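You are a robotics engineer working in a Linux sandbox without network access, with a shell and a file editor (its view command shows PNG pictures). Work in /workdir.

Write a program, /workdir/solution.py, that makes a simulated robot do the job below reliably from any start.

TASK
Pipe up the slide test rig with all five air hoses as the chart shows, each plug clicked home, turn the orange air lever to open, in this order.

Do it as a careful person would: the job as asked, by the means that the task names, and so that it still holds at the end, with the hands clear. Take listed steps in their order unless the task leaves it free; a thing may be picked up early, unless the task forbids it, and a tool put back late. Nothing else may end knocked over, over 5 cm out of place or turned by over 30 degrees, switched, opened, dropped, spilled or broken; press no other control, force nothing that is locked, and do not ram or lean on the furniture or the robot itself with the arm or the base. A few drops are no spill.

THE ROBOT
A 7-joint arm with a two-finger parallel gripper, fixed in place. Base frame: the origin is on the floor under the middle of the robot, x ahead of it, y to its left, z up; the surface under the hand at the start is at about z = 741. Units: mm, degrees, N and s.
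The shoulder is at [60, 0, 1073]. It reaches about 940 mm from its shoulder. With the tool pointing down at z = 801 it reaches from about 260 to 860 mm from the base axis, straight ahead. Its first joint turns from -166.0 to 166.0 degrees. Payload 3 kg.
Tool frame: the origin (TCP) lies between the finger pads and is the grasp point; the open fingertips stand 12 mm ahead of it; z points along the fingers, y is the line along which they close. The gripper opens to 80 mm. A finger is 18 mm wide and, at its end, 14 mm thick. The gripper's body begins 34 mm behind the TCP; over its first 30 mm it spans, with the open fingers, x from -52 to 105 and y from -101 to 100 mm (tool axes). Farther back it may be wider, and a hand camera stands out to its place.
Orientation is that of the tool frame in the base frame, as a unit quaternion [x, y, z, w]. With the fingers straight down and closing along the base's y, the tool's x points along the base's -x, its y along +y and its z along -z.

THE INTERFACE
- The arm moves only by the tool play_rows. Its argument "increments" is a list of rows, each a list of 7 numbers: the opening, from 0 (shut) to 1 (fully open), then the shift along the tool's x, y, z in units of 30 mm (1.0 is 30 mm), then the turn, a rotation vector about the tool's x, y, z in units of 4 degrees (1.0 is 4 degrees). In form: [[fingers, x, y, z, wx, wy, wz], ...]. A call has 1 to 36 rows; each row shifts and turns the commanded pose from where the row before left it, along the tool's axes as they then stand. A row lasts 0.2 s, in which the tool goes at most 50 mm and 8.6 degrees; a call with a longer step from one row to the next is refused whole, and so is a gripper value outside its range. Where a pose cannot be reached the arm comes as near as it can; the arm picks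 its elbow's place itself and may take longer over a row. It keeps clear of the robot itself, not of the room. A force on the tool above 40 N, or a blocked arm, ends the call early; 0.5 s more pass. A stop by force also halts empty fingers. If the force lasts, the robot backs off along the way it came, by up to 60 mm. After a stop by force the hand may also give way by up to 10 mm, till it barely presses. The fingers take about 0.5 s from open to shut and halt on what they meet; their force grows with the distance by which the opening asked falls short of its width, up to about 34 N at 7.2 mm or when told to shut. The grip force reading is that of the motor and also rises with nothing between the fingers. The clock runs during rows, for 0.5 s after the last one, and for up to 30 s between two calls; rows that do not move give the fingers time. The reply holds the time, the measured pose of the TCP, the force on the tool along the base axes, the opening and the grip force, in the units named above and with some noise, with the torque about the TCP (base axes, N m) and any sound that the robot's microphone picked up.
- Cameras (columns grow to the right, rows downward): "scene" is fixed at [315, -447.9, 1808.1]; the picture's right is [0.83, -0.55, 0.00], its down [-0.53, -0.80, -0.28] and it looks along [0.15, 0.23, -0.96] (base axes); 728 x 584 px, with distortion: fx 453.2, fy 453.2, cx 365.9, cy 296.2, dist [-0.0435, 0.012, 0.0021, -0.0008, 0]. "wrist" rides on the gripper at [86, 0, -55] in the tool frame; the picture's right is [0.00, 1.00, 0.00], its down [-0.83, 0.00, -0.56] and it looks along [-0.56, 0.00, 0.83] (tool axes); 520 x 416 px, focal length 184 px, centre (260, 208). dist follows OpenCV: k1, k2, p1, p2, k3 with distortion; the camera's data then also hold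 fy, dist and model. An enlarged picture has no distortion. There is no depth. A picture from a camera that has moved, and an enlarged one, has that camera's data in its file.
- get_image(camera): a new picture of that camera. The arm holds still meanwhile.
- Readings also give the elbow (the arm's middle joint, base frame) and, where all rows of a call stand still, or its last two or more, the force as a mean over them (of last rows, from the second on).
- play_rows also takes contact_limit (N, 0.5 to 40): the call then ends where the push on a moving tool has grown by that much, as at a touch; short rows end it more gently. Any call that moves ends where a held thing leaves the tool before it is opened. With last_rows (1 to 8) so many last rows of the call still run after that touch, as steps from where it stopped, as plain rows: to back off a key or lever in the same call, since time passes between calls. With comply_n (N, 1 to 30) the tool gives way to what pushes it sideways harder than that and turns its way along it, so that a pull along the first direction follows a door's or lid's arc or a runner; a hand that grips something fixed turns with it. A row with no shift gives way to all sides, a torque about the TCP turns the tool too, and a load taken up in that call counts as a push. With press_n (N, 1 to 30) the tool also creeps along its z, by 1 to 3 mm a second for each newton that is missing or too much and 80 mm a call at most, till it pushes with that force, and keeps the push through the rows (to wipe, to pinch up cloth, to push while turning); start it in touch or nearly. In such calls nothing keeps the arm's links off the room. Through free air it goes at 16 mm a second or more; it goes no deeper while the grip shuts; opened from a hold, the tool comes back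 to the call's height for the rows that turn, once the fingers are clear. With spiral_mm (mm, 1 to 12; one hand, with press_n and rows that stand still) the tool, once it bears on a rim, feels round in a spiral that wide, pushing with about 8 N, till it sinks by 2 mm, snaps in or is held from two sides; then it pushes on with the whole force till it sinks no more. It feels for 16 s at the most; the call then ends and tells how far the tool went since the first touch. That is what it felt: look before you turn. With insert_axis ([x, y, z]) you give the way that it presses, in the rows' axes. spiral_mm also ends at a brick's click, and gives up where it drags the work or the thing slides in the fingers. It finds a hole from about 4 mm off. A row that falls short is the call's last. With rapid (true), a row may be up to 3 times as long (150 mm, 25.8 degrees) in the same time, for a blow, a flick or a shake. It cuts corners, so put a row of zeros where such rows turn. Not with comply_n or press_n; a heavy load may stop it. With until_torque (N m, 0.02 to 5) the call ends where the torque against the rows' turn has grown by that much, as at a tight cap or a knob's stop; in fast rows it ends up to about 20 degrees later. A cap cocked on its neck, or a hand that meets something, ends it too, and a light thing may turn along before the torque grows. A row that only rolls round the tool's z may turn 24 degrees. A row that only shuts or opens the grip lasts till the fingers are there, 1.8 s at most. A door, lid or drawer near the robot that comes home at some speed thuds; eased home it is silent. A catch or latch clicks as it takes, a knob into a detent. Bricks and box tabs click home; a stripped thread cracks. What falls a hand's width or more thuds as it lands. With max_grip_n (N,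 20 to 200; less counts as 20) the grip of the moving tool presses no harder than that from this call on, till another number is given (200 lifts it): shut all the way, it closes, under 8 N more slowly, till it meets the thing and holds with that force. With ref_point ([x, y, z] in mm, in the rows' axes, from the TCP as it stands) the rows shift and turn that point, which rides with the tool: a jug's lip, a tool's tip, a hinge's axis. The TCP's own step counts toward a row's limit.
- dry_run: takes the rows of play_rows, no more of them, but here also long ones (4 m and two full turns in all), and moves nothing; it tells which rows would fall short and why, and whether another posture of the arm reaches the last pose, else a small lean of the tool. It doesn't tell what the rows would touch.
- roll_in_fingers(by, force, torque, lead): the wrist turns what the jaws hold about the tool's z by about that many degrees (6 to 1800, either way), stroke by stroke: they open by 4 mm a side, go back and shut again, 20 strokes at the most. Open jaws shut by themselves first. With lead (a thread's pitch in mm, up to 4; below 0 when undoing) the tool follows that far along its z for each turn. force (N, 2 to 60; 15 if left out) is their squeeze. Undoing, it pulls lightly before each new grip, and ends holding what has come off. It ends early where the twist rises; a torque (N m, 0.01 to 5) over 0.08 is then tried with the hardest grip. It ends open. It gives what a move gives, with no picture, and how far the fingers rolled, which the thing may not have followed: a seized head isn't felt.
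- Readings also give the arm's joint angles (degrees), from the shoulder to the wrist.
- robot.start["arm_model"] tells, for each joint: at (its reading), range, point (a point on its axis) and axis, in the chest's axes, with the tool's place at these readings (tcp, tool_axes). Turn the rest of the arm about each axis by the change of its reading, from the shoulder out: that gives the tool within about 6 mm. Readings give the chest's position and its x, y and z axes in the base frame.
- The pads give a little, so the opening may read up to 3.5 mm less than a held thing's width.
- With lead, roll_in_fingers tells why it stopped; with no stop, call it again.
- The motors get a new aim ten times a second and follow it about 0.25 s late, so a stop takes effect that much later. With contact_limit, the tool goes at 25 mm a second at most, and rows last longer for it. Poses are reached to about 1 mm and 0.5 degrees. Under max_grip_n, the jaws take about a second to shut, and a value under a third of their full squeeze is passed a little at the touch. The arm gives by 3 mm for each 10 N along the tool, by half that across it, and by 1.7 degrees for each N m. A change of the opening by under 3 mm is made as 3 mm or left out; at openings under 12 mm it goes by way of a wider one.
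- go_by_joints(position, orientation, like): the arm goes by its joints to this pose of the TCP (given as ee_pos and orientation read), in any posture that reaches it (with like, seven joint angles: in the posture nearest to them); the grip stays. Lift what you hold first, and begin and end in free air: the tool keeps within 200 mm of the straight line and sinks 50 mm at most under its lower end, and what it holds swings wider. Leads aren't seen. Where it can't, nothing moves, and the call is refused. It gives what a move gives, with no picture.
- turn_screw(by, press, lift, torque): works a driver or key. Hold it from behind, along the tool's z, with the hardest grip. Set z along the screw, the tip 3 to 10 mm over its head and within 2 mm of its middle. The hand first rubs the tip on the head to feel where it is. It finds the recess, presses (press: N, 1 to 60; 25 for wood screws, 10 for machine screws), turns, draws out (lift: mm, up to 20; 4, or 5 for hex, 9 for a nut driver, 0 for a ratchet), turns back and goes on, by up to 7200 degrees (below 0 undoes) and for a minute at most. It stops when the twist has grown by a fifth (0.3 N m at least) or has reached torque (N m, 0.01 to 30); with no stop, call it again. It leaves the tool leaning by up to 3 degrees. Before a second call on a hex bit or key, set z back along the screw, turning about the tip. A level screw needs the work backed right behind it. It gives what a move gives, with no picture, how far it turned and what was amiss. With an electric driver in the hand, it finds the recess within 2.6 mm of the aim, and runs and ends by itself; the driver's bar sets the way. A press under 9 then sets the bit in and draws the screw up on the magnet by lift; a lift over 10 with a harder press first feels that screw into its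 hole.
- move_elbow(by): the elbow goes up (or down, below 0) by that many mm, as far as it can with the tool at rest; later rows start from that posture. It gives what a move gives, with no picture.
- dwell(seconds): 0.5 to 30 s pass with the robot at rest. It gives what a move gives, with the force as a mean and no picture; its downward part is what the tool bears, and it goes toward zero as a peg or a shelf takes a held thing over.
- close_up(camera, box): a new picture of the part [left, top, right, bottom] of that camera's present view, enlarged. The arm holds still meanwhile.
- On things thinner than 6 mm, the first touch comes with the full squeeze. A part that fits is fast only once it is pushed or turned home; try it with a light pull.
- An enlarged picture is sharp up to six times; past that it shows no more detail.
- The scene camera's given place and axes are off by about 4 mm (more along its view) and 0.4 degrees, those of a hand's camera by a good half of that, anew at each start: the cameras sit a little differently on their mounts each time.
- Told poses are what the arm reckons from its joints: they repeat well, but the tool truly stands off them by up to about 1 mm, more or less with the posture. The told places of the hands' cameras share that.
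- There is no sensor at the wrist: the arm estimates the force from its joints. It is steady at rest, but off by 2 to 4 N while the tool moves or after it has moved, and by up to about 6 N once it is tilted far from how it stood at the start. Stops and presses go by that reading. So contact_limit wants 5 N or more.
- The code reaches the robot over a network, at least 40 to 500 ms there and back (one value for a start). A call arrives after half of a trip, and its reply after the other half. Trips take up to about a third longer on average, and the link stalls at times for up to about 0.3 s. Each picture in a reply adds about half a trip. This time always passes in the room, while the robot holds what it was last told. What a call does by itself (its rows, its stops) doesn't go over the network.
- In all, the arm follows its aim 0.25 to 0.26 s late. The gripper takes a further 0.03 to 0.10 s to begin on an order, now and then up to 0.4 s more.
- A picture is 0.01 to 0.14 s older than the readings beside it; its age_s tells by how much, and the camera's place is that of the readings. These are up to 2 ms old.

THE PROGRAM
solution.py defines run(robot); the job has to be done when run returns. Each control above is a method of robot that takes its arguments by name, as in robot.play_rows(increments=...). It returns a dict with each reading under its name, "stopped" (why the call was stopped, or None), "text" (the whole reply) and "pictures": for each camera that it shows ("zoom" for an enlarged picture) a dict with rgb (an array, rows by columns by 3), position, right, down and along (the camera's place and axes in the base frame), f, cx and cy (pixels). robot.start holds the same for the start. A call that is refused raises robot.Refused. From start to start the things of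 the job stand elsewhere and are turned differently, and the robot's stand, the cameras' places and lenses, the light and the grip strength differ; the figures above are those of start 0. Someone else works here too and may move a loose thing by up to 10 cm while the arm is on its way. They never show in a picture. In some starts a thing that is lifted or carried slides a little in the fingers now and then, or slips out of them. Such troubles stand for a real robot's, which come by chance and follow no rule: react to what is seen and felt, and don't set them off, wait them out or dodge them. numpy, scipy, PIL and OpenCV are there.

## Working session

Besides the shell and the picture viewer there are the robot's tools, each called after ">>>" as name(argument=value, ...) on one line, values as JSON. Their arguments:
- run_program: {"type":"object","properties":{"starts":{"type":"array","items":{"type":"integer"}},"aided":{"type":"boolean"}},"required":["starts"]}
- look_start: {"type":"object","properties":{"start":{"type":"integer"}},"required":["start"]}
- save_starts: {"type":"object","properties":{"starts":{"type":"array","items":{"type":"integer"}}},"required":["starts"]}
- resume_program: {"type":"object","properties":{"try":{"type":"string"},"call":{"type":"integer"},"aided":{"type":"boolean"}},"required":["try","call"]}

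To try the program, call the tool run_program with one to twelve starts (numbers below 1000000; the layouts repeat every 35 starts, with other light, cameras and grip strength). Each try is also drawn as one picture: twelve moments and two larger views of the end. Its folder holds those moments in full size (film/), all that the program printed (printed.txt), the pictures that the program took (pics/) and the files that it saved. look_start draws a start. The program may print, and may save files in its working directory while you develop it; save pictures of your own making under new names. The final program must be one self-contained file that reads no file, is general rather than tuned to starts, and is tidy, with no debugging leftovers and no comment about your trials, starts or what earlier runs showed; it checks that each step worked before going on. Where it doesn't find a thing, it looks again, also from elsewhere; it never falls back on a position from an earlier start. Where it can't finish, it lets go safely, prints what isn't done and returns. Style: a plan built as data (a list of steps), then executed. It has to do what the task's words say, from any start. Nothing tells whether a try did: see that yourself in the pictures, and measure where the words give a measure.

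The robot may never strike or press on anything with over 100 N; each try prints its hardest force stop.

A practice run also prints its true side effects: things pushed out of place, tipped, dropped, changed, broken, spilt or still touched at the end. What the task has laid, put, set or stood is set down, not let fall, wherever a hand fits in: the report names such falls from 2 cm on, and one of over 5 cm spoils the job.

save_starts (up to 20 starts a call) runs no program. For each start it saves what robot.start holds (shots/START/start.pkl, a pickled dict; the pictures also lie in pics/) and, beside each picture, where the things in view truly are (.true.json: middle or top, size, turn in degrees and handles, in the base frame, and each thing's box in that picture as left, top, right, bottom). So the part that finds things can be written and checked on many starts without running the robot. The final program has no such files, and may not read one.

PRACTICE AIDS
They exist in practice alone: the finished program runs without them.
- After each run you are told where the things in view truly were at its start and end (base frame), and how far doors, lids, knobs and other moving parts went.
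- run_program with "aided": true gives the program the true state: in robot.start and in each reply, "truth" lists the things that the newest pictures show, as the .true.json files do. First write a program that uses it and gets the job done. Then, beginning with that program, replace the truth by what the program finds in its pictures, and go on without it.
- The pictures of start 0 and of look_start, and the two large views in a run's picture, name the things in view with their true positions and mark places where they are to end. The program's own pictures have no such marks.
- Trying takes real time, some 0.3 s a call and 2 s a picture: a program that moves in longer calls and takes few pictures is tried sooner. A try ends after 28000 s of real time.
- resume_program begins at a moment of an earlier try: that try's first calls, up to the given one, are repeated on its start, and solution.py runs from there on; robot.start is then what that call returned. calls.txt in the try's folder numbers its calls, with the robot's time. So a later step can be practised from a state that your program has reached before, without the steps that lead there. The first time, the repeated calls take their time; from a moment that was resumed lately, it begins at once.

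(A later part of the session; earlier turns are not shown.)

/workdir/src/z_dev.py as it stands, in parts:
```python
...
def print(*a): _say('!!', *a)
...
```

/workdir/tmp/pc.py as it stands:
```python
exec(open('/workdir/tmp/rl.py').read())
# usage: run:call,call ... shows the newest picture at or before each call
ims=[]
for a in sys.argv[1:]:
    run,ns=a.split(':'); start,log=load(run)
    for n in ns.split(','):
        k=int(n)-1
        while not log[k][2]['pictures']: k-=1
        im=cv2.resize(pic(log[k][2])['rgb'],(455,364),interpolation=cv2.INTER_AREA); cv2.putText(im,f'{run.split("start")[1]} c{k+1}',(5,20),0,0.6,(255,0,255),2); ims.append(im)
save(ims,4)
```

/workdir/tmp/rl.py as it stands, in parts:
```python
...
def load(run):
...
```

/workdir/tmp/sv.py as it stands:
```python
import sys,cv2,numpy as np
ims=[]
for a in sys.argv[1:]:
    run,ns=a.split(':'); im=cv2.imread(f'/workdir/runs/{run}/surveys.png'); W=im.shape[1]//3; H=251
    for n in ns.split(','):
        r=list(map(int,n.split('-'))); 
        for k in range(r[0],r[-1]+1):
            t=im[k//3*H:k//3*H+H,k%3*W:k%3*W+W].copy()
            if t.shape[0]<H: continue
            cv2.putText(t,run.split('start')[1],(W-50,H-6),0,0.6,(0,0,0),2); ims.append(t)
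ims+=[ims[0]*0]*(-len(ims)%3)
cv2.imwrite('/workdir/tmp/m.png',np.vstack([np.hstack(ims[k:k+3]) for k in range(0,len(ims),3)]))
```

>>> run_program(starts=[7,18,19,28,29,34,4,9,11,30,31,1], aided=true)

```text
start 7: the program ran to its end; ended at 520 s after 345 calls; force stops 0; side effects: none; picture: runs/034_start7/film.png
truly, at the start (base frame, mm): red air hose middle [277.0, 298.0, 744.0]; red hose plug middle [419.0, 191.0, 748.0], turned -119.0 degrees; red hose plug middle [440.0, 229.0, 748.0], turned -120.0 degrees; yellow air hose middle [253.0, 513.0, 744.0]; yellow hose plug middle [312.0, 389.0, 748.0], turned -145.0 degrees; yellow hose plug middle [348.0, 413.0, 748.0], turned -145.0 degrees; blue air hose middle [237.0, 592.0, 746.0]; blue hose plug middle [323.0, 529.0, 748.0], turned -123.0 degrees; blue hose plug middle [334.0, 570.0, 748.0], turned -112.0 degrees; yellow air hose middle [582.0, 206.0, 744.0]; yellow hose plug middle [467.0, 283.0, 748.0], turned 47.0 degrees; yellow hose plug middle [497.0, 315.0, 748.0], turned 47.0 degrees; blue air hose middle [664.0, 257.0, 744.0]; blue hose plug middle [564.0, 278.0, 748.0], turned 66.0 degrees; blue hose plug middle [581.0, 319.0, 748.0], turned 66.0 degrees; orange air lever middle [377.0, 664.0, 836.0], turned to 0.0 degrees (shut 0.0, open 90.0)
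truly, at the end (base frame, mm): red air hose middle [328.0, 444.0, 754.0]; red hose plug middle [570.0, 415.0, 783.0], turned -46.0 degrees; red hose plug middle [323.0, 662.0, 781.0], turned -44.0 degrees; yellow air hose middle [376.0, 443.0, 754.0]; yellow hose plug middle [546.0, 440.0, 782.0], turned -45.0 degrees; yellow hose plug middle [394.0, 592.0, 782.0], turned -45.0 degrees; blue air hose middle [470.0, 441.0, 768.0]; blue hose plug middle [451.0, 534.0, 782.0], turned 141.0 degrees; blue hose plug middle [521.0, 465.0, 782.0], turned -47.0 degrees; yellow air hose middle [634.0, 212.0, 769.0]; yellow hose plug middle [595.0, 390.0, 782.0], turned -45.0 degrees; yellow hose plug middle [747.0, 238.0, 782.0], turned -44.0 degrees; blue air hose middle [625.0, 255.0, 774.0]; blue hose plug middle [690.0, 294.0, 783.0], turned -59.0 degrees; blue hose plug middle [620.0, 365.0, 783.0], turned -43.0 degrees; orange air lever middle [325.0, 664.0, 836.0], turned to 90.0 degrees (shut 0.0, open 90.0)
truly, parts that move: orange air lever turns from 0 (shut) to 90 (open) degrees: 0 at the start, 0 to 90 on the way, 90 at the end
PAIRS OK [520s c345] !! done | surveys 20 tugs 6 setbacks 3 pops 0 lay 0 hang 1 stray 0

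start 18: the program ran to its end; ended at 613 s after 443 calls; force stops 0; side effects: none; picture: runs/034_start18/film.png
truly, at the start (base frame, mm): red air hose middle [305.0, 312.0, 746.0]; red hose plug middle [435.0, 222.0, 748.0], turned -141.0 degrees; red hose plug middle [469.0, 250.0, 748.0], turned -141.0 degrees; yellow air hose middle [325.0, 433.0, 744.0]; yellow hose plug middle [371.0, 303.0, 748.0], turned -151.0 degrees; yellow hose plug middle [410.0, 324.0, 748.0], turned -151.0 degrees; blue air hose middle [223.0, 530.0, 745.0]; blue hose plug middle [307.0, 473.0, 749.0], turned -109.0 degrees; blue hose plug middle [331.0, 523.0, 748.0], turned -106.0 degrees; yellow air hose middle [558.0, 153.0, 744.0]; yellow hose plug middle [511.0, 282.0, 748.0], turned 11.0 degrees; yellow hose plug middle [554.0, 291.0, 748.0], turned 11.0 degrees; blue air hose middle [736.0, 118.0, 744.0]; blue hose plug middle [642.0, 144.0, 748.0], turned 73.0 degrees; blue hose plug middle [655.0, 186.0, 748.0], turned 73.0 degrees; orange air lever middle [377.0, 594.0, 836.0], turned to 0.0 degrees (shut 0.0, open 90.0)
truly, at the end (base frame, mm): red air hose middle [359.0, 408.0, 764.0]; red hose plug middle [570.0, 344.0, 782.0], turned -45.0 degrees; red hose plug middle [323.0, 592.0, 782.0], turned 135.0 degrees; yellow air hose middle [397.0, 415.0, 757.0]; yellow hose plug middle [546.0, 369.0, 782.0], turned -45.0 degrees; yellow hose plug middle [394.0, 521.0, 782.0], turned -45.0 degrees; blue air hose middle [420.0, 358.0, 760.0]; blue hose plug middle [521.0, 394.0, 782.0], turned -45.0 degrees; blue hose plug middle [450.0, 464.0, 782.0], turned -45.0 degrees; yellow air hose middle [593.0, 177.0, 761.0]; yellow hose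 plug middle [595.0, 319.0, 782.0], turned -45.0 degrees; yellow hose plug middle [747.0, 167.0, 782.0], turned -45.0 degrees; blue air hose middle [579.0, 203.0, 764.0]; blue hose plug middle [620.0, 295.0, 782.0], turned -45.0 degrees; blue hose plug middle [691.0, 224.0, 782.0], turned -44.0 degrees; orange air lever middle [325.0, 594.0, 836.0], turned to 90.0 degrees (shut 0.0, open 90.0)
truly, parts that move: orange air lever turns from 0 (shut) to 90 (open) degrees: 0 at the start, 0 to 90 on the way, 90 at the end
PAIRS OK [613s c443] !! done | surveys 26 tugs 3 setbacks 1 pops 0 lay 2 hang 0 stray 0

start 19: the program ran to its end; ended at 658 s after 389 calls; force stops 0; side effects: none; picture: runs/034_start19/film.png
truly, at the start (base frame, mm): red air hose middle [366.0, -110.0, 747.0]; red hose plug middle [425.0, -201.0, 748.0], turned 178.0 degrees; red hose plug middle [469.0, -202.0, 748.0], turned 178.0 degrees; yellow air hose middle [374.0, 60.0, 744.0]; yellow hose plug middle [391.0, -77.0, 748.0], turned -164.0 degrees; yellow hose plug middle [433.0, -65.0, 748.0], turned -164.0 degrees; blue air hose middle [578.0, 77.0, 744.0]; blue hose plug middle [528.0, -4.0, 748.0], turned 146.0 degrees; blue hose plug middle [565.0, -29.0, 748.0], turned 146.0 degrees; yellow air hose middle [535.0, -398.0, 744.0]; yellow hose plug middle [510.0, -263.0, 748.0], turned 1.0 degrees; yellow hose plug middle [554.0, -262.0, 748.0], turned 1.0 degrees; blue air hose middle [455.0, -439.0, 745.0]; blue hose plug middle [432.0, -338.0, 748.0], turned 0.0 degrees; blue hose plug middle [476.0, -338.0, 748.0], turned 0.0 degrees; orange air lever middle [636.0, 104.0, 836.0], turned to 0.0 degrees (shut 0.0, open 90.0)
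truly, at the end (base frame, mm): red air hose middle [475.0, -86.0, 760.0]; red hose plug middle [597.0, -210.0, 783.0], turned -89.0 degrees; red hose plug middle [597.0, 140.0, 782.0], turned -90.0 degrees; yellow air hose middle [475.0, -63.0, 757.0]; yellow hose plug middle [597.0, -175.0, 782.0], turned -90.0 degrees; yellow hose plug middle [597.0, 40.0, 782.0], turned -90.0 degrees; blue air hose middle [518.0, -86.0, 769.0]; blue hose plug middle [596.0, -140.0, 783.0], turned 90.0 degrees; blue hose plug middle [597.0, -40.0, 782.0], turned -91.0 degrees; yellow air hose middle [521.0, -361.0, 762.0]; yellow hose plug middle [597.0, -245.0, 783.0], turned -89.0 degrees; yellow hose plug middle [597.0, -460.0, 783.0], turned -90.0 degrees; blue air hose middle [506.0, -349.0, 766.0]; blue hose plug middle [597.0, -380.0, 783.0], turned 90.0 degrees; blue hose plug middle [597.0, -280.0, 783.0], turned 88.0 degrees; orange air lever middle [599.0, 140.0, 836.0], turned to 90.0 degrees (shut 0.0, open 90.0)
truly, parts that move: orange air lever turns from 0 (shut) to 90 (open) degrees: 0 at the start, 0 to 90 on the way, 90 at the end
PAIRS OK [658s c389] !! done | surveys 21 tugs 5 setbacks 1 pops 0 lay 2 hang 1 stray 0

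start 28: the program ran to its end; ended at 411 s after 270 calls; force stops 0; side effects: none; picture: runs/034_start28/film.png
truly, at the start (base frame, mm): red air hose middle [385.0, 254.0, 743.0]; red hose plug middle [529.0, 149.0, 748.0], turned -119.0 degrees; red hose plug middle [550.0, 187.0, 748.0], turned -119.0 degrees; yellow air hose middle [403.0, 446.0, 744.0]; yellow hose plug middle [497.0, 352.0, 748.0], turned -136.0 degrees; yellow hose plug middle [528.0, 383.0, 748.0], turned -136.0 degrees; blue air hose middle [378.0, 590.0, 745.0]; blue hose plug middle [419.0, 495.0, 748.0], turned -144.0 degrees; blue hose plug middle [455.0, 521.0, 748.0], turned -144.0 degrees; yellow air hose middle [605.0, 172.0, 744.0]; yellow hose plug middle [531.0, 288.0, 748.0], turned 24.0 degrees; yellow hose plug middle [571.0, 306.0, 748.0], turned 24.0 degrees; blue air hose middle [735.0, 208.0, 745.0]; blue hose plug middle [666.0, 284.0, 748.0], turned 30.0 degrees; blue hose plug middle [704.0, 306.0, 748.0], turned 30.0 degrees; orange air lever middle [483.0, 629.0, 836.0], turned to 0.0 degrees (shut 0.0, open 90.0)
truly, at the end (base frame, mm): red air hose middle [433.0, 409.0, 755.0]; red hose plug middle [677.0, 379.0, 782.0], turned -45.0 degrees; red hose plug middle [429.0, 627.0, 782.0], turned -45.0 degrees; yellow air hose middle [491.0, 398.0, 756.0]; yellow hose plug middle [652.0, 404.0, 782.0], turned -45.0 degrees; yellow hose plug middle [500.0, 556.0, 782.0], turned -45.0 degrees; blue air hose middle [515.0, 412.0, 764.0]; blue hose plug middle [627.0, 429.0, 782.0], turned -45.0 degrees; blue hose plug middle [556.0, 500.0, 782.0], turned -45.0 degrees; yellow air hose middle [697.0, 192.0, 755.0]; yellow hose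 plug middle [701.0, 355.0, 782.0], turned -45.0 degrees; yellow hose plug middle [853.0, 203.0, 782.0], turned -45.0 degrees; blue air hose middle [730.0, 243.0, 785.0]; blue hose plug middle [726.0, 329.0, 781.0], turned -53.0 degrees; blue hose plug middle [797.0, 259.0, 782.0], turned -51.0 degrees; orange air lever middle [431.0, 629.0, 836.0], turned to 90.0 degrees (shut 0.0, open 90.0)
truly, parts that move: orange air lever turns from 0 (shut) to 90 (open) degrees: 0 at the start, 0 to 90 on the way, 90 at the end
PAIRS OK [411s c270] !! done | surveys 15 tugs 3 setbacks 0 pops 0 lay 0 hang 0 stray 0

start 29: the program ran to its end; ended at 372 s after 244 calls; force stops 0; side effects: none; picture: runs/034_start29/film.png
truly, at the start (base frame, mm): red air hose middle [350.0, 322.0, 744.0]; red hose plug middle [462.0, 184.0, 748.0], turned -133.0 degrees; red hose plug middle [493.0, 217.0, 748.0], turned -133.0 degrees; yellow air hose middle [337.0, 505.0, 744.0]; yellow hose plug middle [431.0, 408.0, 748.0], turned -134.0 degrees; yellow hose plug middle [461.0, 440.0, 748.0], turned -134.0 degrees; blue air hose middle [336.0, 636.0, 745.0]; blue hose plug middle [365.0, 537.0, 748.0], turned -151.0 degrees; blue hose plug middle [403.0, 558.0, 748.0], turned -151.0 degrees; yellow air hose middle [570.0, 206.0, 744.0]; yellow hose plug middle [507.0, 328.0, 748.0], turned 18.0 degrees; yellow hose plug middle [549.0, 342.0, 748.0], turned 18.0 degrees; blue air hose middle [741.0, 189.0, 745.0]; blue hose plug middle [677.0, 270.0, 748.0], turned 26.0 degrees; blue hose plug middle [716.0, 290.0, 748.0], turned 26.0 degrees; orange air lever middle [447.0, 664.0, 836.0], turned to 0.0 degrees (shut 0.0, open 90.0)
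truly, at the end (base frame, mm): red air hose middle [420.0, 427.0, 754.0]; red hose plug middle [641.0, 415.0, 782.0], turned -45.0 degrees; red hose plug middle [394.0, 662.0, 781.0], turned -46.0 degrees; yellow air hose middle [451.0, 434.0, 756.0]; yellow hose plug middle [616.0, 440.0, 782.0], turned -45.0 degrees; yellow hose plug middle [464.0, 592.0, 782.0], turned -45.0 degrees; blue air hose middle [484.0, 457.0, 766.0]; blue hose plug middle [592.0, 464.0, 782.0], turned -45.0 degrees; blue hose plug middle [521.0, 535.0, 782.0], turned -45.0 degrees; yellow air hose middle [656.0, 232.0, 756.0]; yellow hose plug middle [666.0, 390.0, 782.0], turned -45.0 degrees; yellow hose plug middle [818.0, 238.0, 782.0], turned -45.0 degrees; blue air hose middle [676.0, 254.0, 759.0]; blue hose plug middle [691.0, 365.0, 782.0], turned -45.0 degrees; blue hose plug middle [761.0, 295.0, 782.0], turned -45.0 degrees; orange air lever middle [396.0, 664.0, 836.0], turned to 90.0 degrees (shut 0.0, open 90.0)
truly, parts that move: orange air lever turns from 0 (shut) to 90 (open) degrees: 0 at the start, 0 to 90 on the way, 90 at the end
PAIRS OK [372s c244] !! done | surveys 14 tugs 1 setbacks 0 pops 0 lay 1 hang 0 stray 0

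start 34: the program ran to its end; ended at 603 s after 399 calls; force stops 0; side effects: ah blue1 hose b is still touched; ah blue1 hose is still touched; picture: runs/034_start34/film.png
truly, at the start (base frame, mm): red air hose middle [402.0, 185.0, 744.0]; red hose plug middle [534.0, 65.0, 748.0], turned -125.0 degrees; red hose plug middle [559.0, 101.0, 748.0], turned -125.0 degrees; yellow air hose middle [452.0, 324.0, 744.0]; yellow hose plug middle [559.0, 236.0, 748.0], turned -120.0 degrees; yellow hose plug middle [581.0, 274.0, 748.0], turned -120.0 degrees; blue air hose middle [415.0, 467.0, 745.0]; blue hose plug middle [490.0, 395.0, 748.0], turned -122.0 degrees; blue hose plug middle [513.0, 433.0, 747.0], turned -123.0 degrees; yellow air hose middle [687.0, 112.0, 744.0]; yellow hose plug middle [632.0, 200.0, 748.0], turned 69.0 degrees; yellow hose plug middle [648.0, 241.0, 748.0], turned 69.0 degrees; blue air hose middle [790.0, 106.0, 744.0]; blue hose plug middle [690.0, 131.0, 749.0], turned 64.0 degrees; blue hose plug middle [709.0, 170.0, 748.0], turned 64.0 degrees; orange air lever middle [483.0, 558.0, 836.0], turned to 0.0 degrees (shut 0.0, open 90.0)
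truly, at the end (base frame, mm): red air hose middle [402.0, 185.0, 744.0]; red hose plug middle [534.0, 65.0, 748.0], turned -125.0 degrees; red hose plug middle [559.0, 101.0, 748.0], turned -125.0 degrees; yellow air hose middle [496.0, 335.0, 757.0]; yellow hose plug middle [652.0, 334.0, 782.0], turned -45.0 degrees; yellow hose plug middle [500.0, 486.0, 782.0], turned -45.0 degrees; blue hose plug middle [618.0, 337.0, 934.0], turned -14.0 degrees; blue hose plug middle [546.0, 336.0, 1198.0], turned -23.0 degrees; yellow air hose middle [718.0, 124.0, 755.0]; yellow hose plug middle [853.0, 132.0, 781.0], turned -44.0 degrees; yellow hose plug middle [701.0, 284.0, 782.0], turned -45.0 degrees; blue air hose middle [723.0, 168.0, 772.0]; blue hose plug middle [726.0, 259.0, 783.0], turned -44.0 degrees; blue hose plug middle [796.0, 188.0, 783.0], turned -44.0 degrees; orange air lever middle [483.0, 558.0, 836.0], turned to 0.0 degrees (shut 0.0, open 90.0)
truly, parts that move: orange air lever turns from 0 (shut) to 90 (open) degrees: 0 at the start, 0 to 0 on the way, 0 at the end
PAIRS [('blue', '?', '?'), ('blue', 'B2', 'SHUT B'), ('red', '?', '?'), ('yellow', 'A4', 'OPEN A'), ('yellow', 'B4', 'OPEN B')] [601s c399] !! Not done: connect blue A2 SHUT A; connect red P AIR; check_hoses; open_lever | surveys 58 tugs 5 setbacks 45 pops 0 lay 1 hang 0 stray 0

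start 4: the program ran to its end; ended at 452 s after 306 calls; force stops 0; side effects: none; picture: runs/034_start4/film.png
truly, at the start (base frame, mm): red air hose middle [385.0, 340.0, 744.0]; red hose plug middle [481.0, 190.0, 748.0], turned -140.0 degrees; red hose plug middle [515.0, 218.0, 748.0], turned -140.0 degrees; yellow air hose middle [245.0, 461.0, 745.0]; yellow hose plug middle [327.0, 351.0, 748.0], turned -134.0 degrees; yellow hose plug middle [357.0, 382.0, 748.0], turned -134.0 degrees; blue air hose middle [415.0, 428.0, 745.0]; blue hose plug middle [499.0, 368.0, 748.0], turned -114.0 degrees; blue hose plug middle [516.0, 408.0, 748.0], turned -114.0 degrees; yellow air hose middle [643.0, 220.0, 745.0]; yellow hose plug middle [549.0, 317.0, 748.0], turned 36.0 degrees; yellow hose plug middle [584.0, 342.0, 748.0], turned 36.0 degrees; blue air hose middle [723.0, 105.0, 744.0]; blue hose plug middle [647.0, 175.0, 748.0], turned 35.0 degrees; blue hose plug middle [682.0, 200.0, 748.0], turned 35.0 degrees; orange air lever middle [447.0, 594.0, 836.0], turned to 0.0 degrees (shut 0.0, open 90.0)
truly, at the end (base frame, mm): red air hose middle [440.0, 387.0, 761.0]; red hose plug middle [641.0, 344.0, 782.0], turned -45.0 degrees; red hose plug middle [394.0, 592.0, 782.0], turned -45.0 degrees; yellow air hose middle [438.0, 385.0, 760.0]; yellow hose plug middle [616.0, 369.0, 782.0], turned -45.0 degrees; yellow hose plug middle [464.0, 521.0, 782.0], turned -45.0 degrees; blue air hose middle [487.0, 360.0, 764.0]; blue hose plug middle [592.0, 394.0, 782.0], turned -45.0 degrees; blue hose plug middle [521.0, 464.0, 782.0], turned -44.0 degrees; yellow air hose middle [700.0, 172.0, 761.0]; yellow hose plug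 middle [666.0, 319.0, 782.0], turned -45.0 degrees; yellow hose plug middle [818.0, 167.0, 782.0], turned -44.0 degrees; blue air hose middle [663.0, 189.0, 763.0]; blue hose plug middle [691.0, 295.0, 782.0], turned -45.0 degrees; blue hose plug middle [761.0, 224.0, 782.0], turned -45.0 degrees; orange air lever middle [396.0, 594.0, 836.0], turned to 90.0 degrees (shut 0.0, open 90.0)
truly, parts that move: orange air lever turns from 0 (shut) to 90 (open) degrees: 0 at the start, 0 to 90 on the way, 90 at the end
PAIRS OK [452s c306] !! done | surveys 17 tugs 5 setbacks 0 pops 0 lay 0 hang 0 stray 0

start 9: the program ran to its end; ended at 346 s after 254 calls; force stops 0; side effects: none; picture: runs/034_start9/film.png
truly, at the start (base frame, mm): red air hose middle [142.0, -354.0, 744.0]; red hose plug middle [-2.0, -458.0, 748.0], turned 133.0 degrees; red hose plug middle [28.0, -490.0, 748.0], turned 133.0 degrees; yellow air hose middle [445.0, -276.0, 746.0]; yellow hose plug middle [335.0, -353.0, 748.0], turned 133.0 degrees; yellow hose plug middle [365.0, -385.0, 748.0], turned 133.0 degrees; blue air hose middle [441.0, -176.0, 745.0]; blue hose plug middle [408.0, -274.0, 748.0], turned 173.0 degrees; blue hose plug middle [451.0, -279.0, 748.0], turned 173.0 degrees; yellow air hose middle [190.0, -573.0, 744.0]; yellow hose plug middle [248.0, -448.0, 748.0], turned -34.0 degrees; yellow hose plug middle [285.0, -473.0, 748.0], turned -34.0 degrees; blue air hose middle [107.0, -541.0, 745.0]; blue hose plug middle [167.0, -458.0, 748.0], turned -49.0 degrees; blue hose plug middle [197.0, -491.0, 748.0], turned -49.0 degrees; orange air lever middle [558.0, -341.0, 836.0], turned to 0.0 degrees (shut 0.0, open 90.0)
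truly, at the end (base frame, mm): red air hose middle [332.0, -323.0, 756.0]; red hose plug middle [308.0, -535.0, 783.0], turned -135.0 degrees; red hose plug middle [556.0, -288.0, 782.0], turned -135.0 degrees; yellow air hose middle [344.0, -339.0, 756.0]; yellow hose plug middle [333.0, -510.0, 782.0], turned -135.0 degrees; yellow hose plug middle [485.0, -358.0, 782.0], turned -135.0 degrees; blue air hose middle [339.0, -374.0, 765.0]; blue hose plug middle [358.0, -486.0, 783.0], turned -135.0 degrees; blue hose plug middle [429.0, -415.0, 782.0], turned -135.0 degrees; yellow air hose middle [140.0, -616.0, 756.0]; yellow hose plug middle [284.0, -560.0, 782.0], turned -135.0 degrees; yellow hose plug middle [132.0, -712.0, 782.0], turned -135.0 degrees; blue air hose middle [149.0, -573.0, 764.0]; blue hose plug middle [259.0, -585.0, 783.0], turned -135.0 degrees; blue hose plug middle [188.0, -655.0, 782.0], turned -135.0 degrees; orange air lever middle [558.0, -290.0, 836.0], turned to 90.0 degrees (shut 0.0, open 90.0)
truly, parts that move: orange air lever turns from 0 (shut) to 90 (open) degrees: 0 at the start, 0 to 90 on the way, 90 at the end
PAIRS OK [346s c254] !! done | surveys 14 tugs 2 setbacks 0 pops 0 lay 0 hang 0 stray 0

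start 11: the program ran to its end; ended at 484 s after 321 calls; force stops 0; side effects: none; picture: runs/034_start11/film.png
truly, at the start (base frame, mm): red air hose middle [338.0, 301.0, 744.0]; red hose plug middle [430.0, 157.0, 748.0], turned -153.0 degrees; red hose plug middle [469.0, 177.0, 748.0], turned -153.0 degrees; yellow air hose middle [252.0, 485.0, 744.0]; yellow hose plug middle [324.0, 368.0, 748.0], turned -139.0 degrees; yellow hose plug middle [357.0, 397.0, 748.0], turned -139.0 degrees; blue air hose middle [360.0, 491.0, 745.0]; blue hose plug middle [429.0, 413.0, 748.0], turned -127.0 degrees; blue hose plug middle [455.0, 449.0, 748.0], turned -127.0 degrees; yellow air hose middle [578.0, 247.0, 745.0]; yellow hose plug middle [537.0, 324.0, 748.0], turned 84.0 degrees; yellow hose plug middle [541.0, 368.0, 748.0], turned 84.0 degrees; blue air hose middle [645.0, 197.0, 744.0]; blue hose plug middle [558.0, 253.0, 749.0], turned 45.0 degrees; blue hose plug middle [590.0, 284.0, 748.0], turned 45.0 degrees; orange air lever middle [412.0, 629.0, 836.0], turned to 0.0 degrees (shut 0.0, open 90.0)
truly, at the end (base frame, mm): red air hose middle [388.0, 394.0, 755.0]; red hose plug middle [606.0, 379.0, 783.0], turned -45.0 degrees; red hose plug middle [358.0, 627.0, 782.0], turned -45.0 degrees; yellow air hose middle [410.0, 403.0, 756.0]; yellow hose plug middle [581.0, 404.0, 782.0], turned -45.0 degrees; yellow hose plug middle [429.0, 556.0, 782.0], turned -45.0 degrees; blue air hose middle [448.0, 401.0, 762.0]; blue hose plug middle [556.0, 429.0, 782.0], turned -45.0 degrees; blue hose plug middle [485.0, 500.0, 782.0], turned -45.0 degrees; yellow air hose middle [607.0, 228.0, 756.0]; yellow hose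 plug middle [631.0, 355.0, 782.0], turned -45.0 degrees; yellow hose plug middle [783.0, 203.0, 782.0], turned -44.0 degrees; blue air hose middle [625.0, 290.0, 776.0]; blue hose plug middle [655.0, 330.0, 782.0], turned -45.0 degrees; blue hose plug middle [726.0, 259.0, 783.0], turned -45.0 degrees; orange air lever middle [360.0, 629.0, 836.0], turned to 90.0 degrees (shut 0.0, open 90.0)
truly, parts that move: orange air lever turns from 0 (shut) to 90 (open) degrees: 0 at the start, 0 to 90 on the way, 90 at the end
PAIRS OK [484s c321] !! done | surveys 18 tugs 5 setbacks 0 pops 0 lay 1 hang 0 stray 0

start 30: the program ran to its end; ended at 723 s after 513 calls; force stops 0; side effects: none; picture: runs/034_start30/film.png
truly, at the start (base frame, mm): red air hose middle [385.0, 108.0, 743.0]; red hose plug middle [511.0, -17.0, 747.0], turned -127.0 degrees; red hose plug middle [539.0, 19.0, 748.0], turned -127.0 degrees; yellow air hose middle [325.0, 432.0, 745.0]; yellow hose plug middle [372.0, 304.0, 748.0], turned -152.0 degrees; yellow hose plug middle [410.0, 323.0, 748.0], turned -153.0 degrees; blue air hose middle [312.0, 511.0, 745.0]; blue hose plug middle [365.0, 423.0, 749.0], turned -134.0 degrees; blue hose plug middle [398.0, 453.0, 748.0], turned -136.0 degrees; yellow air hose middle [613.0, 168.0, 744.0]; yellow hose plug middle [548.0, 258.0, 748.0], turned 65.0 degrees; yellow hose plug middle [567.0, 298.0, 748.0], turned 65.0 degrees; blue air hose middle [755.0, 99.0, 744.0]; blue hose plug middle [654.0, 117.0, 748.0], turned 68.0 degrees; blue hose plug middle [670.0, 158.0, 748.0], turned 68.0 degrees; orange air lever middle [412.0, 558.0, 836.0], turned to 0.0 degrees (shut 0.0, open 90.0)
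truly, at the end (base frame, mm): red air hose middle [386.0, 316.0, 754.0]; red hose plug middle [606.0, 309.0, 782.0], turned -45.0 degrees; red hose plug middle [358.0, 556.0, 782.0], turned -45.0 degrees; yellow air hose middle [404.0, 377.0, 756.0]; yellow hose plug middle [581.0, 334.0, 782.0], turned -46.0 degrees; yellow hose plug middle [429.0, 486.0, 782.0], turned -46.0 degrees; blue air hose middle [441.0, 346.0, 768.0]; blue hose plug middle [556.0, 358.0, 782.0], turned -45.0 degrees; blue hose plug middle [485.0, 429.0, 783.0], turned -45.0 degrees; yellow air hose middle [683.0, 147.0, 768.0]; yellow hose plug middle [630.0, 284.0, 782.0], turned -45.0 degrees; yellow hose plug middle [782.0, 132.0, 782.0], turned 129.0 degrees; blue air hose middle [612.0, 182.0, 767.0]; blue hose plug middle [655.0, 259.0, 782.0], turned -45.0 degrees; blue hose plug middle [726.0, 188.0, 782.0], turned -45.0 degrees; orange air lever middle [360.0, 558.0, 836.0], turned to 90.0 degrees (shut 0.0, open 90.0)
truly, parts that move: orange air lever turns from 0 (shut) to 90 (open) degrees: 0 at the start, 0 to 90 on the way, 90 at the end
PAIRS OK [723s c513] !! done | surveys 35 tugs 11 setbacks 13 pops 0 lay 1 hang 2 stray 0

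start 31: the program ran to its end; ended at 492 s after 298 calls; force stops 0; side effects: none; picture: runs/034_start31/film.png
truly, at the start (base frame, mm): red air hose middle [392.0, 322.0, 744.0]; red hose plug middle [506.0, 185.0, 748.0], turned -133.0 degrees; red hose plug middle [536.0, 217.0, 748.0], turned -133.0 degrees; yellow air hose middle [400.0, 521.0, 744.0]; yellow hose plug middle [392.0, 384.0, 748.0], turned -174.0 degrees; yellow hose plug middle [436.0, 388.0, 748.0], turned -174.0 degrees; blue air hose middle [502.0, 457.0, 745.0]; blue hose plug middle [521.0, 355.0, 748.0], turned -158.0 degrees; blue hose plug middle [562.0, 372.0, 748.0], turned -158.0 degrees; yellow air hose middle [685.0, 181.0, 745.0]; yellow hose plug middle [626.0, 306.0, 748.0], turned 22.0 degrees; yellow hose plug middle [668.0, 317.0, 748.0], turned 16.0 degrees; blue air hose middle [691.0, 102.0, 745.0]; blue hose plug middle [603.0, 162.0, 748.0], turned 44.0 degrees; blue hose plug middle [625.0, 169.0, 749.0], turned 63.0 degrees; orange air lever middle [483.0, 629.0, 836.0], turned to 0.0 degrees (shut 0.0, open 90.0)
truly, at the end (base frame, mm): red air hose middle [459.0, 400.0, 755.0]; red hose plug middle [677.0, 379.0, 782.0], turned -44.0 degrees; red hose plug middle [429.0, 627.0, 782.0], turned -46.0 degrees; yellow air hose middle [487.0, 405.0, 756.0]; yellow hose plug middle [652.0, 404.0, 782.0], turned -45.0 degrees; yellow hose plug middle [500.0, 556.0, 782.0], turned -45.0 degrees; blue air hose middle [525.0, 404.0, 764.0]; blue hose plug middle [627.0, 429.0, 782.0], turned -46.0 degrees; blue hose plug middle [556.0, 500.0, 782.0], turned -45.0 degrees; yellow air hose middle [718.0, 205.0, 757.0]; yellow hose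 plug middle [701.0, 355.0, 782.0], turned -45.0 degrees; yellow hose plug middle [853.0, 203.0, 782.0], turned -45.0 degrees; blue air hose middle [714.0, 237.0, 767.0]; blue hose plug middle [726.0, 330.0, 782.0], turned -45.0 degrees; blue hose plug middle [797.0, 259.0, 782.0], turned -47.0 degrees; orange air lever middle [431.0, 629.0, 836.0], turned to 90.0 degrees (shut 0.0, open 90.0)
truly, parts that move: orange air lever turns from 0 (shut) to 90 (open) degrees: 0 at the start, 0 to 90 on the way, 90 at the end
PAIRS OK [492s c298] !! done | surveys 18 tugs 1 setbacks 1 pops 0 lay 2 hang 0 stray 0

start 1: the program ran to its end; ended at 525 s after 378 calls; force stops 1, the hardest at 40 N; side effects: none; picture: runs/034_start1/film.png
truly, at the start (base frame, mm): red air hose middle [369.0, -241.0, 744.0]; red hose plug middle [351.0, -418.0, 748.0], turned -179.0 degrees; red hose plug middle [395.0, -416.0, 748.0], turned -179.0 degrees; yellow air hose middle [396.0, -42.0, 744.0]; yellow hose plug middle [432.0, -171.0, 748.0], turned -170.0 degrees; yellow hose plug middle [448.0, -169.0, 748.0], turned -162.0 degrees; blue air hose middle [488.0, 151.0, 744.0]; blue hose plug middle [501.0, 48.0, 748.0], turned -161.0 degrees; blue hose plug middle [542.0, 62.0, 748.0], turned -161.0 degrees; yellow air hose middle [468.0, -459.0, 744.0]; yellow hose plug middle [413.0, -333.0, 748.0], turned 13.0 degrees; yellow hose plug middle [454.0, -323.0, 748.0], turned 10.0 degrees; blue air hose middle [522.0, -488.0, 747.0]; blue hose plug middle [534.0, -387.0, 748.0], turned -17.0 degrees; blue hose plug middle [577.0, -399.0, 746.0], turned -23.0 degrees; orange air lever middle [636.0, 54.0, 836.0], turned to 0.0 degrees (shut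 0.0, open 90.0)
truly, at the end (base frame, mm): red air hose middle [457.0, -116.0, 760.0]; red hose plug middle [597.0, 90.0, 782.0], turned -90.0 degrees; red hose plug middle [596.0, -260.0, 783.0], turned -89.0 degrees; yellow air hose middle [476.0, -103.0, 757.0]; yellow hose plug middle [597.0, -225.0, 782.0], turned -90.0 degrees; yellow hose plug middle [597.0, -10.0, 783.0], turned -90.0 degrees; blue air hose middle [510.0, -114.0, 769.0]; blue hose plug middle [596.0, -190.0, 783.0], turned -89.0 degrees; blue hose plug middle [597.0, -90.0, 782.0], turned -90.0 degrees; yellow air hose middle [509.0, -382.0, 759.0]; yellow hose plug middle [597.0, -295.0, 782.0], turned -94.0 degrees; yellow hose plug middle [597.0, -510.0, 782.0], turned -90.0 degrees; blue air hose middle [500.0, -381.0, 765.0]; blue hose plug middle [597.0, -330.0, 782.0], turned -91.0 degrees; blue hose plug middle [596.0, -430.0, 783.0], turned -90.0 degrees; orange air lever middle [600.0, 90.0, 836.0], turned to 90.0 degrees (shut 0.0, open 90.0)
truly, parts that move: orange air lever turns from 0 (shut) to 90 (open) degrees: 0 at the start, 0 to 90 on the way, 90 at the end
PAIRS OK [525s c378] !! done | surveys 22 tugs 8 setbacks 3 pops 0 lay 0 hang 0 stray 0
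```

```bash
cd /workdir && cp -r src tmp/src_v7 && awk '/PLUG blue B2|PLUG blue SHUT B/{f=1} f' runs/034_start34/log.txt | cut -c1-190 | head -75
```

```text
[249s c145] PLUG blue SHUT B [ -87.8 -122.4  108.9] cost 4.0 [ -86.7 -125.7  757.1  -29.1   12. ] lag 180 wind 109
[262s c151]   took cost 4.0 lag 180 [ -86.8 -125.   757.1  -29.6   12. ] open 42 dz 0.9 w 11.5 j [ -1.  47.  14. 104. -27.  20.  17.]
[262s c151]   set down [-145.    -9.8  757.3 -120.    12. ]
[279s c162] survey 8 b:(-181 -193 146),(-145 -6 67),(-42 203 -76) y:OPEN A(-13),A4(-13),B4(-13),OPEN B(-13) r:(-287 -71 -81),(-244 -63 -80)
[279s c162] hose length 1 [True, True]
[279s c162] PLUG blue SHUT B [-145.2   -5.8   67.1] cost 0.0 [-148.   -12.2  757.1   67.1   12. ] lag 0 wind 67
[291s c168]   took cost 0.0 lag 0 [-147.4  -11.5  757.1   68.2   12. ] open 21 dz 0.1 w 11.5 j [   4.   37.   15.  120.    7.   25. -104.]
[296s c170]   sight [ 11.6  -0.  -10.4   0.4   2.2] tilt 12 bore [ 0.1 -0.3] w 11.5
[304s c174]   push True -5:[-5.7  0.9 -2.5 -2.1] 8:[  3.1  -0.6 -14.7   1. ]
[309s c180] survey 9 b:SHUT B(-13),(-180 -193 147),(-41 203 -76) y:OPEN A(-13),A4(-13),B4(-13),OPEN B(-13) r:(-287 -71 -80),(-244 -63 -78)
[309s c180] hose length -63 [True, True]
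[309s c180] TUG blue [array([-180.4, -193.1,  146.6])]
[316s c184]   strand [-1.9  0.3] h 1
[322s c187]     play_rows stopped in row 6: the force on the tool changed by as much as was aske [] F [0.6, 0.0, 0.9]
[324s c189]   took cost 1.0 lag 0 [-127.9 -216.7  754.2   25.8    0. ] open 26 dz 5.2 w 0.0 j [ 10.  51.  -4.  90.   5.  40. -67.]
[324s c189] !! connect blue B2 SHUT B: the jaws are not cleanly on the blue hose
[332s c196] survey 10 b:SHUT B(-13),(-171 -195 145),(-42 203 -76) y:OPEN A(-13),A4(-13),B4(-13),OPEN B(-13) r:(-287 -71 -81),(-244 -63 -79)
[332s c196] hose length -63 [True, True]
[332s c196] TUG blue [array([-171.5, -194.6,  144.9])]
[339s c200]   strand [-0.3  1.1] h 1
[345s c203]     play_rows stopped in row 10: the force on the tool changed by as much as was ask [] F [0.3, -0.7, 1.1]
[347s c205]   took cost 0.2 lag 0 [-109.4 -217.9  754.2   11.     0. ] open 17 dz 2.0 w 2.6 j [ 10.  54.  -3.  84.   4.  42. -51.]
[347s c205]   set down [ -74.6 -247.9  760.2    3.     0. ]
[361s c216] survey 11 b:SHUT B(-13),(-139 -227 148),(-41 203 -77) y:OPEN A(-13),A4(-13),B4(-13),OPEN B(-13) r:(-287 -71 -79),(-244 -63 -79)
[361s c216] hose length -95 [True, True]
[361s c216] PLUG blue B2 [-139.4 -226.9  148. ] cost 9.7 [-137.1 -228.3  757.1  133.    12. ] lag 0 wind 148
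[373s c221]     play_rows stopped in row 6: the force on the tool changed by as much as was aske [] F [-1.9, -0.2, 0.1]
[376s c223]   took cost 11.9 lag 0 [-134.5 -228.3  757.1  130.3   12. ] open 26 dz 3.9 w 11.2 j [   0.   58.    6.   74.   -4.   60. -169.]
[376s c223]   LAY READY
[376s c223]   set down [-107.   -10.   761.5    0.    11.9]
[392s c232] survey 12 b:SHUT B(-13),(-100 -9 -1),(-41 203 -77) y:OPEN A(-13),A4(-13),B4(-13),OPEN B(-13) r:(-244 -63 -80),(-287 -71 -81)
[392s c232] hose length -15 [True, True]
[392s c232] PLUG blue B2 [-100.2   -9.3   -1.1] cost 0.0 [-107.2   -9.1  757.1   -1.1   12. ] lag 0 wind -1
[403s c238]   took cost 0.0 lag 0 [-106.4   -8.9  757.1   -1.6   12. ] open 21 dz 0.1 w 11.5 j [ 31.  39.  -6. 118.  33.  13. -47.]
[406s c240]   sight [10.  -0.3 -8.4 -0.4  2.5] tilt 12 bore [ 0.1 -0.2] w 11.5
[414s c244]   push True -5:[-5.6 -0.8 -5.3 -0.7] 8:[  2.3  -1.  -18.5   2.1]
[419s c250] survey 13 b:B2(-13),SHUT B(-13),(-41 203 -77) y:OPEN A(-13),A4(-13),B4(-13),OPEN B(-13) r:(-287 -71 -79),(-243 -63 -79)
[419s c250] hose not whole -3 [True, False]
[419s c250] TUG blue [array([-41.1, 202.8, -77.1]), array([-83.7, 208.2, -72.1])]
[427s c254]   strand [-0.   1.9] h -2
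[433s c257]     play_rows stopped in row 9: the force on the tool changed by as much as was aske [] F [-0.7, 0.3, 1.3]
[435s c259]   took cost 0.3 lag 0 [-112.9  312.8  754.2  -75.9    0. ] open 17 dz 2.0 w 2.6 j [ 72.  37. -16. 121.  23.  25.  70.]
[435s c259]   set down [-300.8  379.3  760.2  -31.     0. ]
[439s c260]     play_rows None ['heard: thud'] F [-0.9, -0.4, 1.4]
[451s c270] survey 14 b:B2(-13),SHUT B(-13) y:OPEN A(-13),A4(-13),B4(-13),OPEN B(-13) r:(-287 -71 -80),(-244 -63 -79)
[451s c270] !! connect blue A2 SHUT A: no blue hose is to be seen
[454s c273] survey 15 b:B2(-13),SHUT B(-13) y:OPEN A(-13),A4(-13),B4(-13),OPEN B(-13) r:(-287 -71 -80),(-244 -63 -80)
[454s c273] !! connect blue A2 SHUT A: no blue hose is to be seen
[457s c276] survey 16 b:B2(-13),SHUT B(-13) y:OPEN A(-13),A4(-13),B4(-13),OPEN B(-13) r:(-287 -71 -80),(-244 -63 -80)
[457s c276] !! connect blue A2 SHUT A: no blue hose is to be seen
[460s c279] survey 17 b:B2(-13),SHUT B(-13) y:OPEN A(-13),A4(-13),B4(-13),OPEN B(-13) r:(-287 -71 -80),(-244 -63 -79)
[460s c279] !! connect blue A2 SHUT A: no blue hose is to be seen
[464s c282] survey 18 b:B2(-13),SHUT B(-13) y:OPEN A(-13),A4(-13),B4(-13),OPEN B(-13) r:(-287 -71 -80),(-244 -63 -79)
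[464s c282] !! connect blue A2 SHUT A: no blue hose is to be seen
[467s c285] survey 19 b:B2(-13),SHUT B(-13) y:OPEN A(-13),A4(-13),B4(-13),OPEN B(-13) r:(-287 -71 -80),(-244 -63 -80)
[467s c285] !! connect blue A2 SHUT A: no blue hose is to be seen
[471s c288] survey 20 b:B2(-13),SHUT B(-13) y:OPEN A(-13),A4(-13),B4(-13),OPEN B(-13) r:(-287 -71 -80),(-244 -63 -79)
[471s c288] !! connect blue A2 SHUT A: no blue hose is to be seen
[474s c291] survey 21 b:B2(-13),SHUT B(-13) y:OPEN A(-13),A4(-13),B4(-13),OPEN B(-13) r:(-287 -71 -81),(-244 -63 -79)
[474s c291] !! connect blue A2 SHUT A: no blue hose is to be seen
[477s c294] survey 22 b:B2(-13),SHUT B(-13) y:OPEN A(-13),A4(-13),B4(-13),OPEN B(-13) r:(-287 -71 -80),(-244 -63 -81)
[477s c294] !! connect blue A2 SHUT A: no blue hose is to be seen
[480s c297] survey 23 b:B2(-13),SHUT B(-13) y:OPEN A(-13),A4(-13),B4(-13),OPEN B(-13) r:(-287 -71 -79),(-244 -63 -79)
[480s c297] !! connect blue A2 SHUT A: no blue hose is to be seen
[484s c300] survey 24 b:B2(-13),SHUT B(-13) y:OPEN A(-13),A4(-13),B4(-13),OPEN B(-13) r:(-244 -63 -78),(-287 -71 -79)
[484s c300] !! connect blue A2 SHUT A: no blue hose is to be seen
[488s c303] survey 25 b:B2(-13),SHUT B(-13) y:OPEN A(-13),A4(-13),B4(-13),OPEN B(-13) r:(-287 -71 -80),(-244 -63 -79)
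[488s c303] !! connect blue A2 SHUT A: no blue hose is to be seen
[491s c306] survey 26 b:B2(-13),SHUT B(-13) y:OPEN A(-13),A4(-13),B4(-13),OPEN B(-13) r:(-287 -71 -80),(-244 -63 -80)
[491s c306] !! connect blue A2 SHUT A: no blue hose is to be seen
[494s c309] survey 27 b:B2(-13),SHUT B(-13) y:OPEN A(-13),A4(-13),B4(-13),OPEN B(-13) r:(-287 -71 -79),(-244 -63 -80)
[494s c309] !! connect blue A2 SHUT A: no blue hose is to be seen
[498s c312] survey 28 b:B2(-13),SHUT B(-13) y:OPEN A(-13),A4(-13),B4(-13),OPEN B(-13) r:(-287 -71 -80),(-244 -63 -79)
[498s c312] !! connect blue A2 SHUT A: no blue hose is to be seen
[501s c315] survey 29 b:B2(-13),SHUT B(-13) y:OPEN A(-13),A4(-13),B4(-13),OPEN B(-13) r:(-287 -71 -79),(-244 -63 -79)
```

View /workdir/runs/034_start34/film.png

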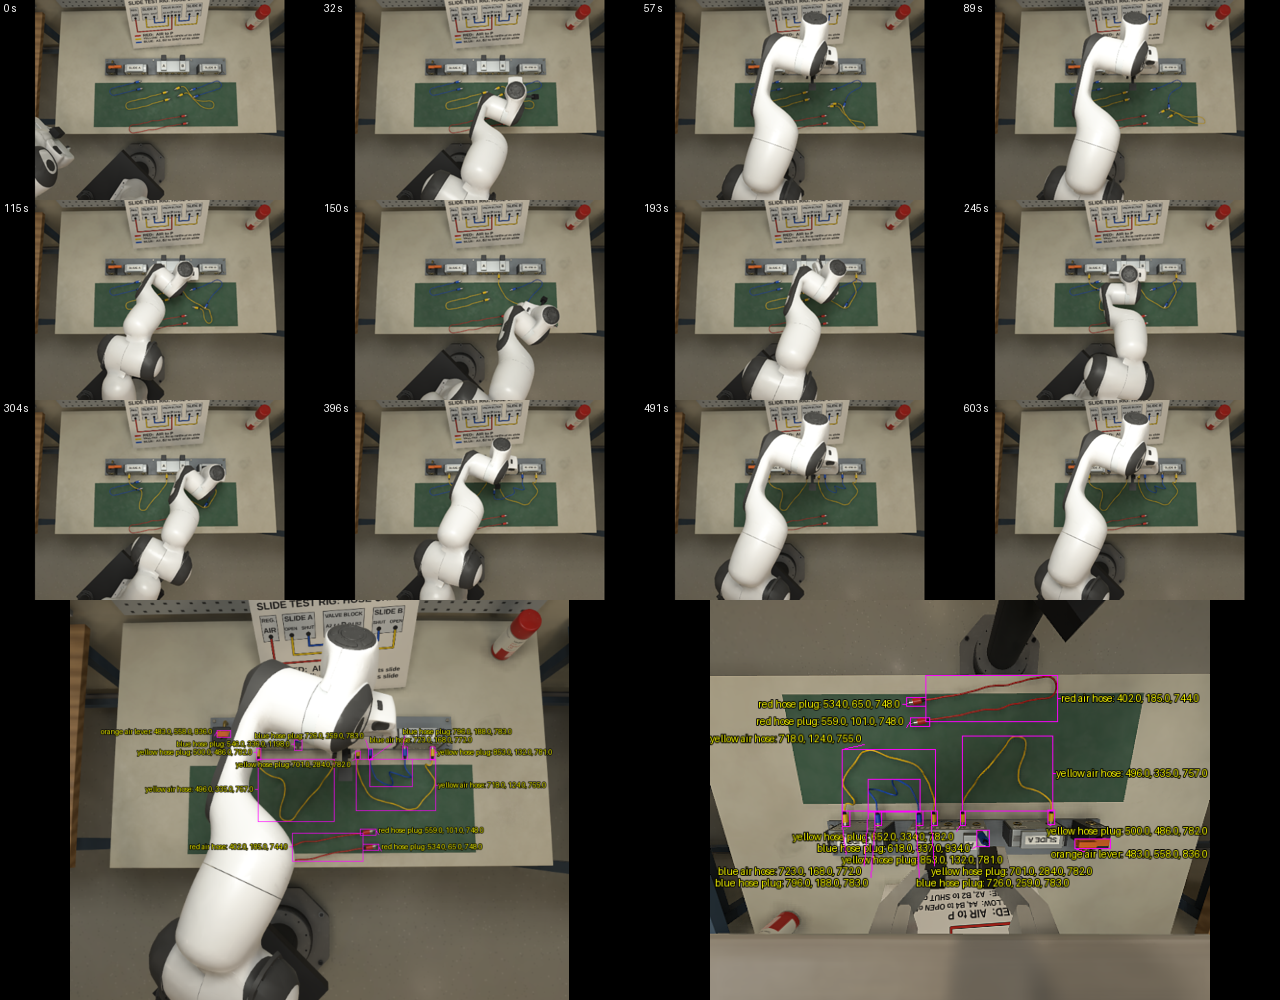

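```bash
cd /workdir && python3 tmp/sv.py 034_start34:12,13,14 && cp tmp/m.png tmp/m1.png && python3 tmp/pc.py 034_start34:252,254,264,265,266,267,269,270 ; python3 - <<'EOF'
import pickle
s,L=pickle.load(open('runs/034_start34/log.pkl','rb'))
for i in range(250,271):
    n,kw,r=L[i]
    print(i+1,n,len(kw.get('increments',[])),r.get('time'),r.get('ee_pos'),r.get('contact_force'),r.get('grip_width'),[l for l in r['text'].splitlines() if 'heard' in l])
EOF
ls runs/034_start34/pics | tr '\n' ' ' | cut -c1-3000 | tail -c 1800
```

```text
251 play_rows 11 424.8 [449.0, 420.3, 884.4] [0.1, -1.3, -0.3] 39.7 []
252 close_up 0 None None None None []
253 play_rows 3 426.8 [420.5, 373.5, 884.8] [0.6, 0.8, -1.0] 39.7 []
254 close_up 0 None None None None []
255 dry_run 4 None None None None []
256 play_rows 6 430.0 [385.7, 459.8, 767.8] [0.7, -0.9, 1.4] 16.6 []
257 play_rows 10 432.6 [385.5, 459.6, 754.7] [-0.7, 0.3, 1.3] 16.6 []
258 play_rows 1 433.7 [385.5, 459.6, 754.7] [-0.6, 0.3, 1.1] 16.6 []
259 play_rows 1 435.0 [385.6, 459.9, 755.4] [-0.4, 0.4, 1.8] 2.6 []
260 play_rows 17 439.3 [205.0, 373.1, 773.8] [-0.9, -0.4, 1.4] 2.6 ['heard: thud']
261 play_rows 7 441.6 [205.4, 374.3, 760.8] [-2.2, -1.0, 3.7] 2.6 []
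262 play_rows 1 442.9 [206.0, 374.4, 759.4] [-0.8, -0.3, -0.1] 19.5 []
263 play_rows 2 444.2 [206.2, 374.1, 793.7] [-0.1, -0.7, -1.0] 19.5 []
264 close_up 0 None None None None []
265 play_rows 2 446.0 [206.2, 374.0, 827.1] [-0.2, -1.0, -1.9] 19.5 []
266 close_up 0 None None None None []
267 play_rows 2 447.9 [206.4, 373.6, 868.3] [0.6, 0.5, -2.6] 19.5 []
268 play_rows 11 451.0 [600.2, 274.6, 1108.5] [-0.1, 0.8, -0.9] 19.5 []
269 close_up 0 None None None None []
270 close_up 0 None None None None []
271 play_rows 2 453.9 [600.8, 275.8, 1105.5] [-0.6, -0.3, -0.2] 19.5 []
m.json 170_zoom.png 173_zoom.json 173_zoom.png 174_zoom.json 174_zoom.png 176_zoom.json 176_zoom.png 186_zoom.json 186_zoom.png 189_zoom.json 189_zoom.png 192_zoom.json 192_zoom.png 193_zoom.json 193_zoom.png 195_zoom.json 195_zoom.png 202_zoom.json 202_zoom.png 209_zoom.json 209_zoom.png 212_zoom.json 212_zoom.png 213_zoom.json 213_zoom.png 215_zoom.json 215_zoom.png 217_zoom.json 217_zoom.png 226_zoom.json 226_zoom.png 229_zoom.json 229_zoom.png 230_zoom.json 230_zoom.png 232_zoom.json 232_zoom.png 235_zoom.json 235_zoom.png 245_zoom.json 245_zoom.png 248_zoom.json 248_zoom.png 251_zoom.json 251_zoom.png 252_zoom.json 252_zoom.png 254_zoom.json 254_zoom.png 265_zoom.json 265_zoom.png 268_zoom.json 268_zoom.png 269_zoom.json 269_zoom.png 272_zoom.json 272_zoom.png 278_zoom.json 278_zoom.png 284_zoom.json 284_zoom.png 288_zoom.json 288_zoom.png 289_zoom.json 289_zoom.png 291_zoom.json 291_zoom.png 293_zoom.json 293_zoom.png 304_zoom.json 304_zoom.png 306_zoom.json 306_zoom.png 309_zoom.json 309_zoom.png 310_zoom.json 310_zoom.png 312_zoom.json 312_zoom.png 313_zoom.json 313_zoom.png 315_zoom.json 315_zoom.png 316_zoom.json 316_zoom.png 318_zoom.json 318_zoom.png 319_zoom.json 319_zoom.png 321_zoom.json 321_zoom.png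 322_zoom.json 322_zoom.png 325_zoom.json 325_zoom.png 326_zoom.json 326_zoom.png 328_zoom.json 328_zoom.png 329_zoom.json 329_zoom.png 331_zoom.json 331_zoom.png 332_zoom.json 332_zoom.png 334_zoom.json 334_zoom.png 335_zoom.json 335_zoom.png 337_zoom.json 337_zoom.png 338_zoom.json 338_zoom.png 340_zoom.json 340_zoom.png 341_zoom.json 341_zoom.png 343_zoom.json 343_zoom.png 344_zoom.json 344_zoom.png 347_zoom.json 347_zoom.png 348_zoom.json 348_zoom.png 350_zoom.json 350_zoom.png 351_zoom.json 351_zoom.png 353_zoom.json 353_zoom.png 354_zoom.json 354_zoom.p
```

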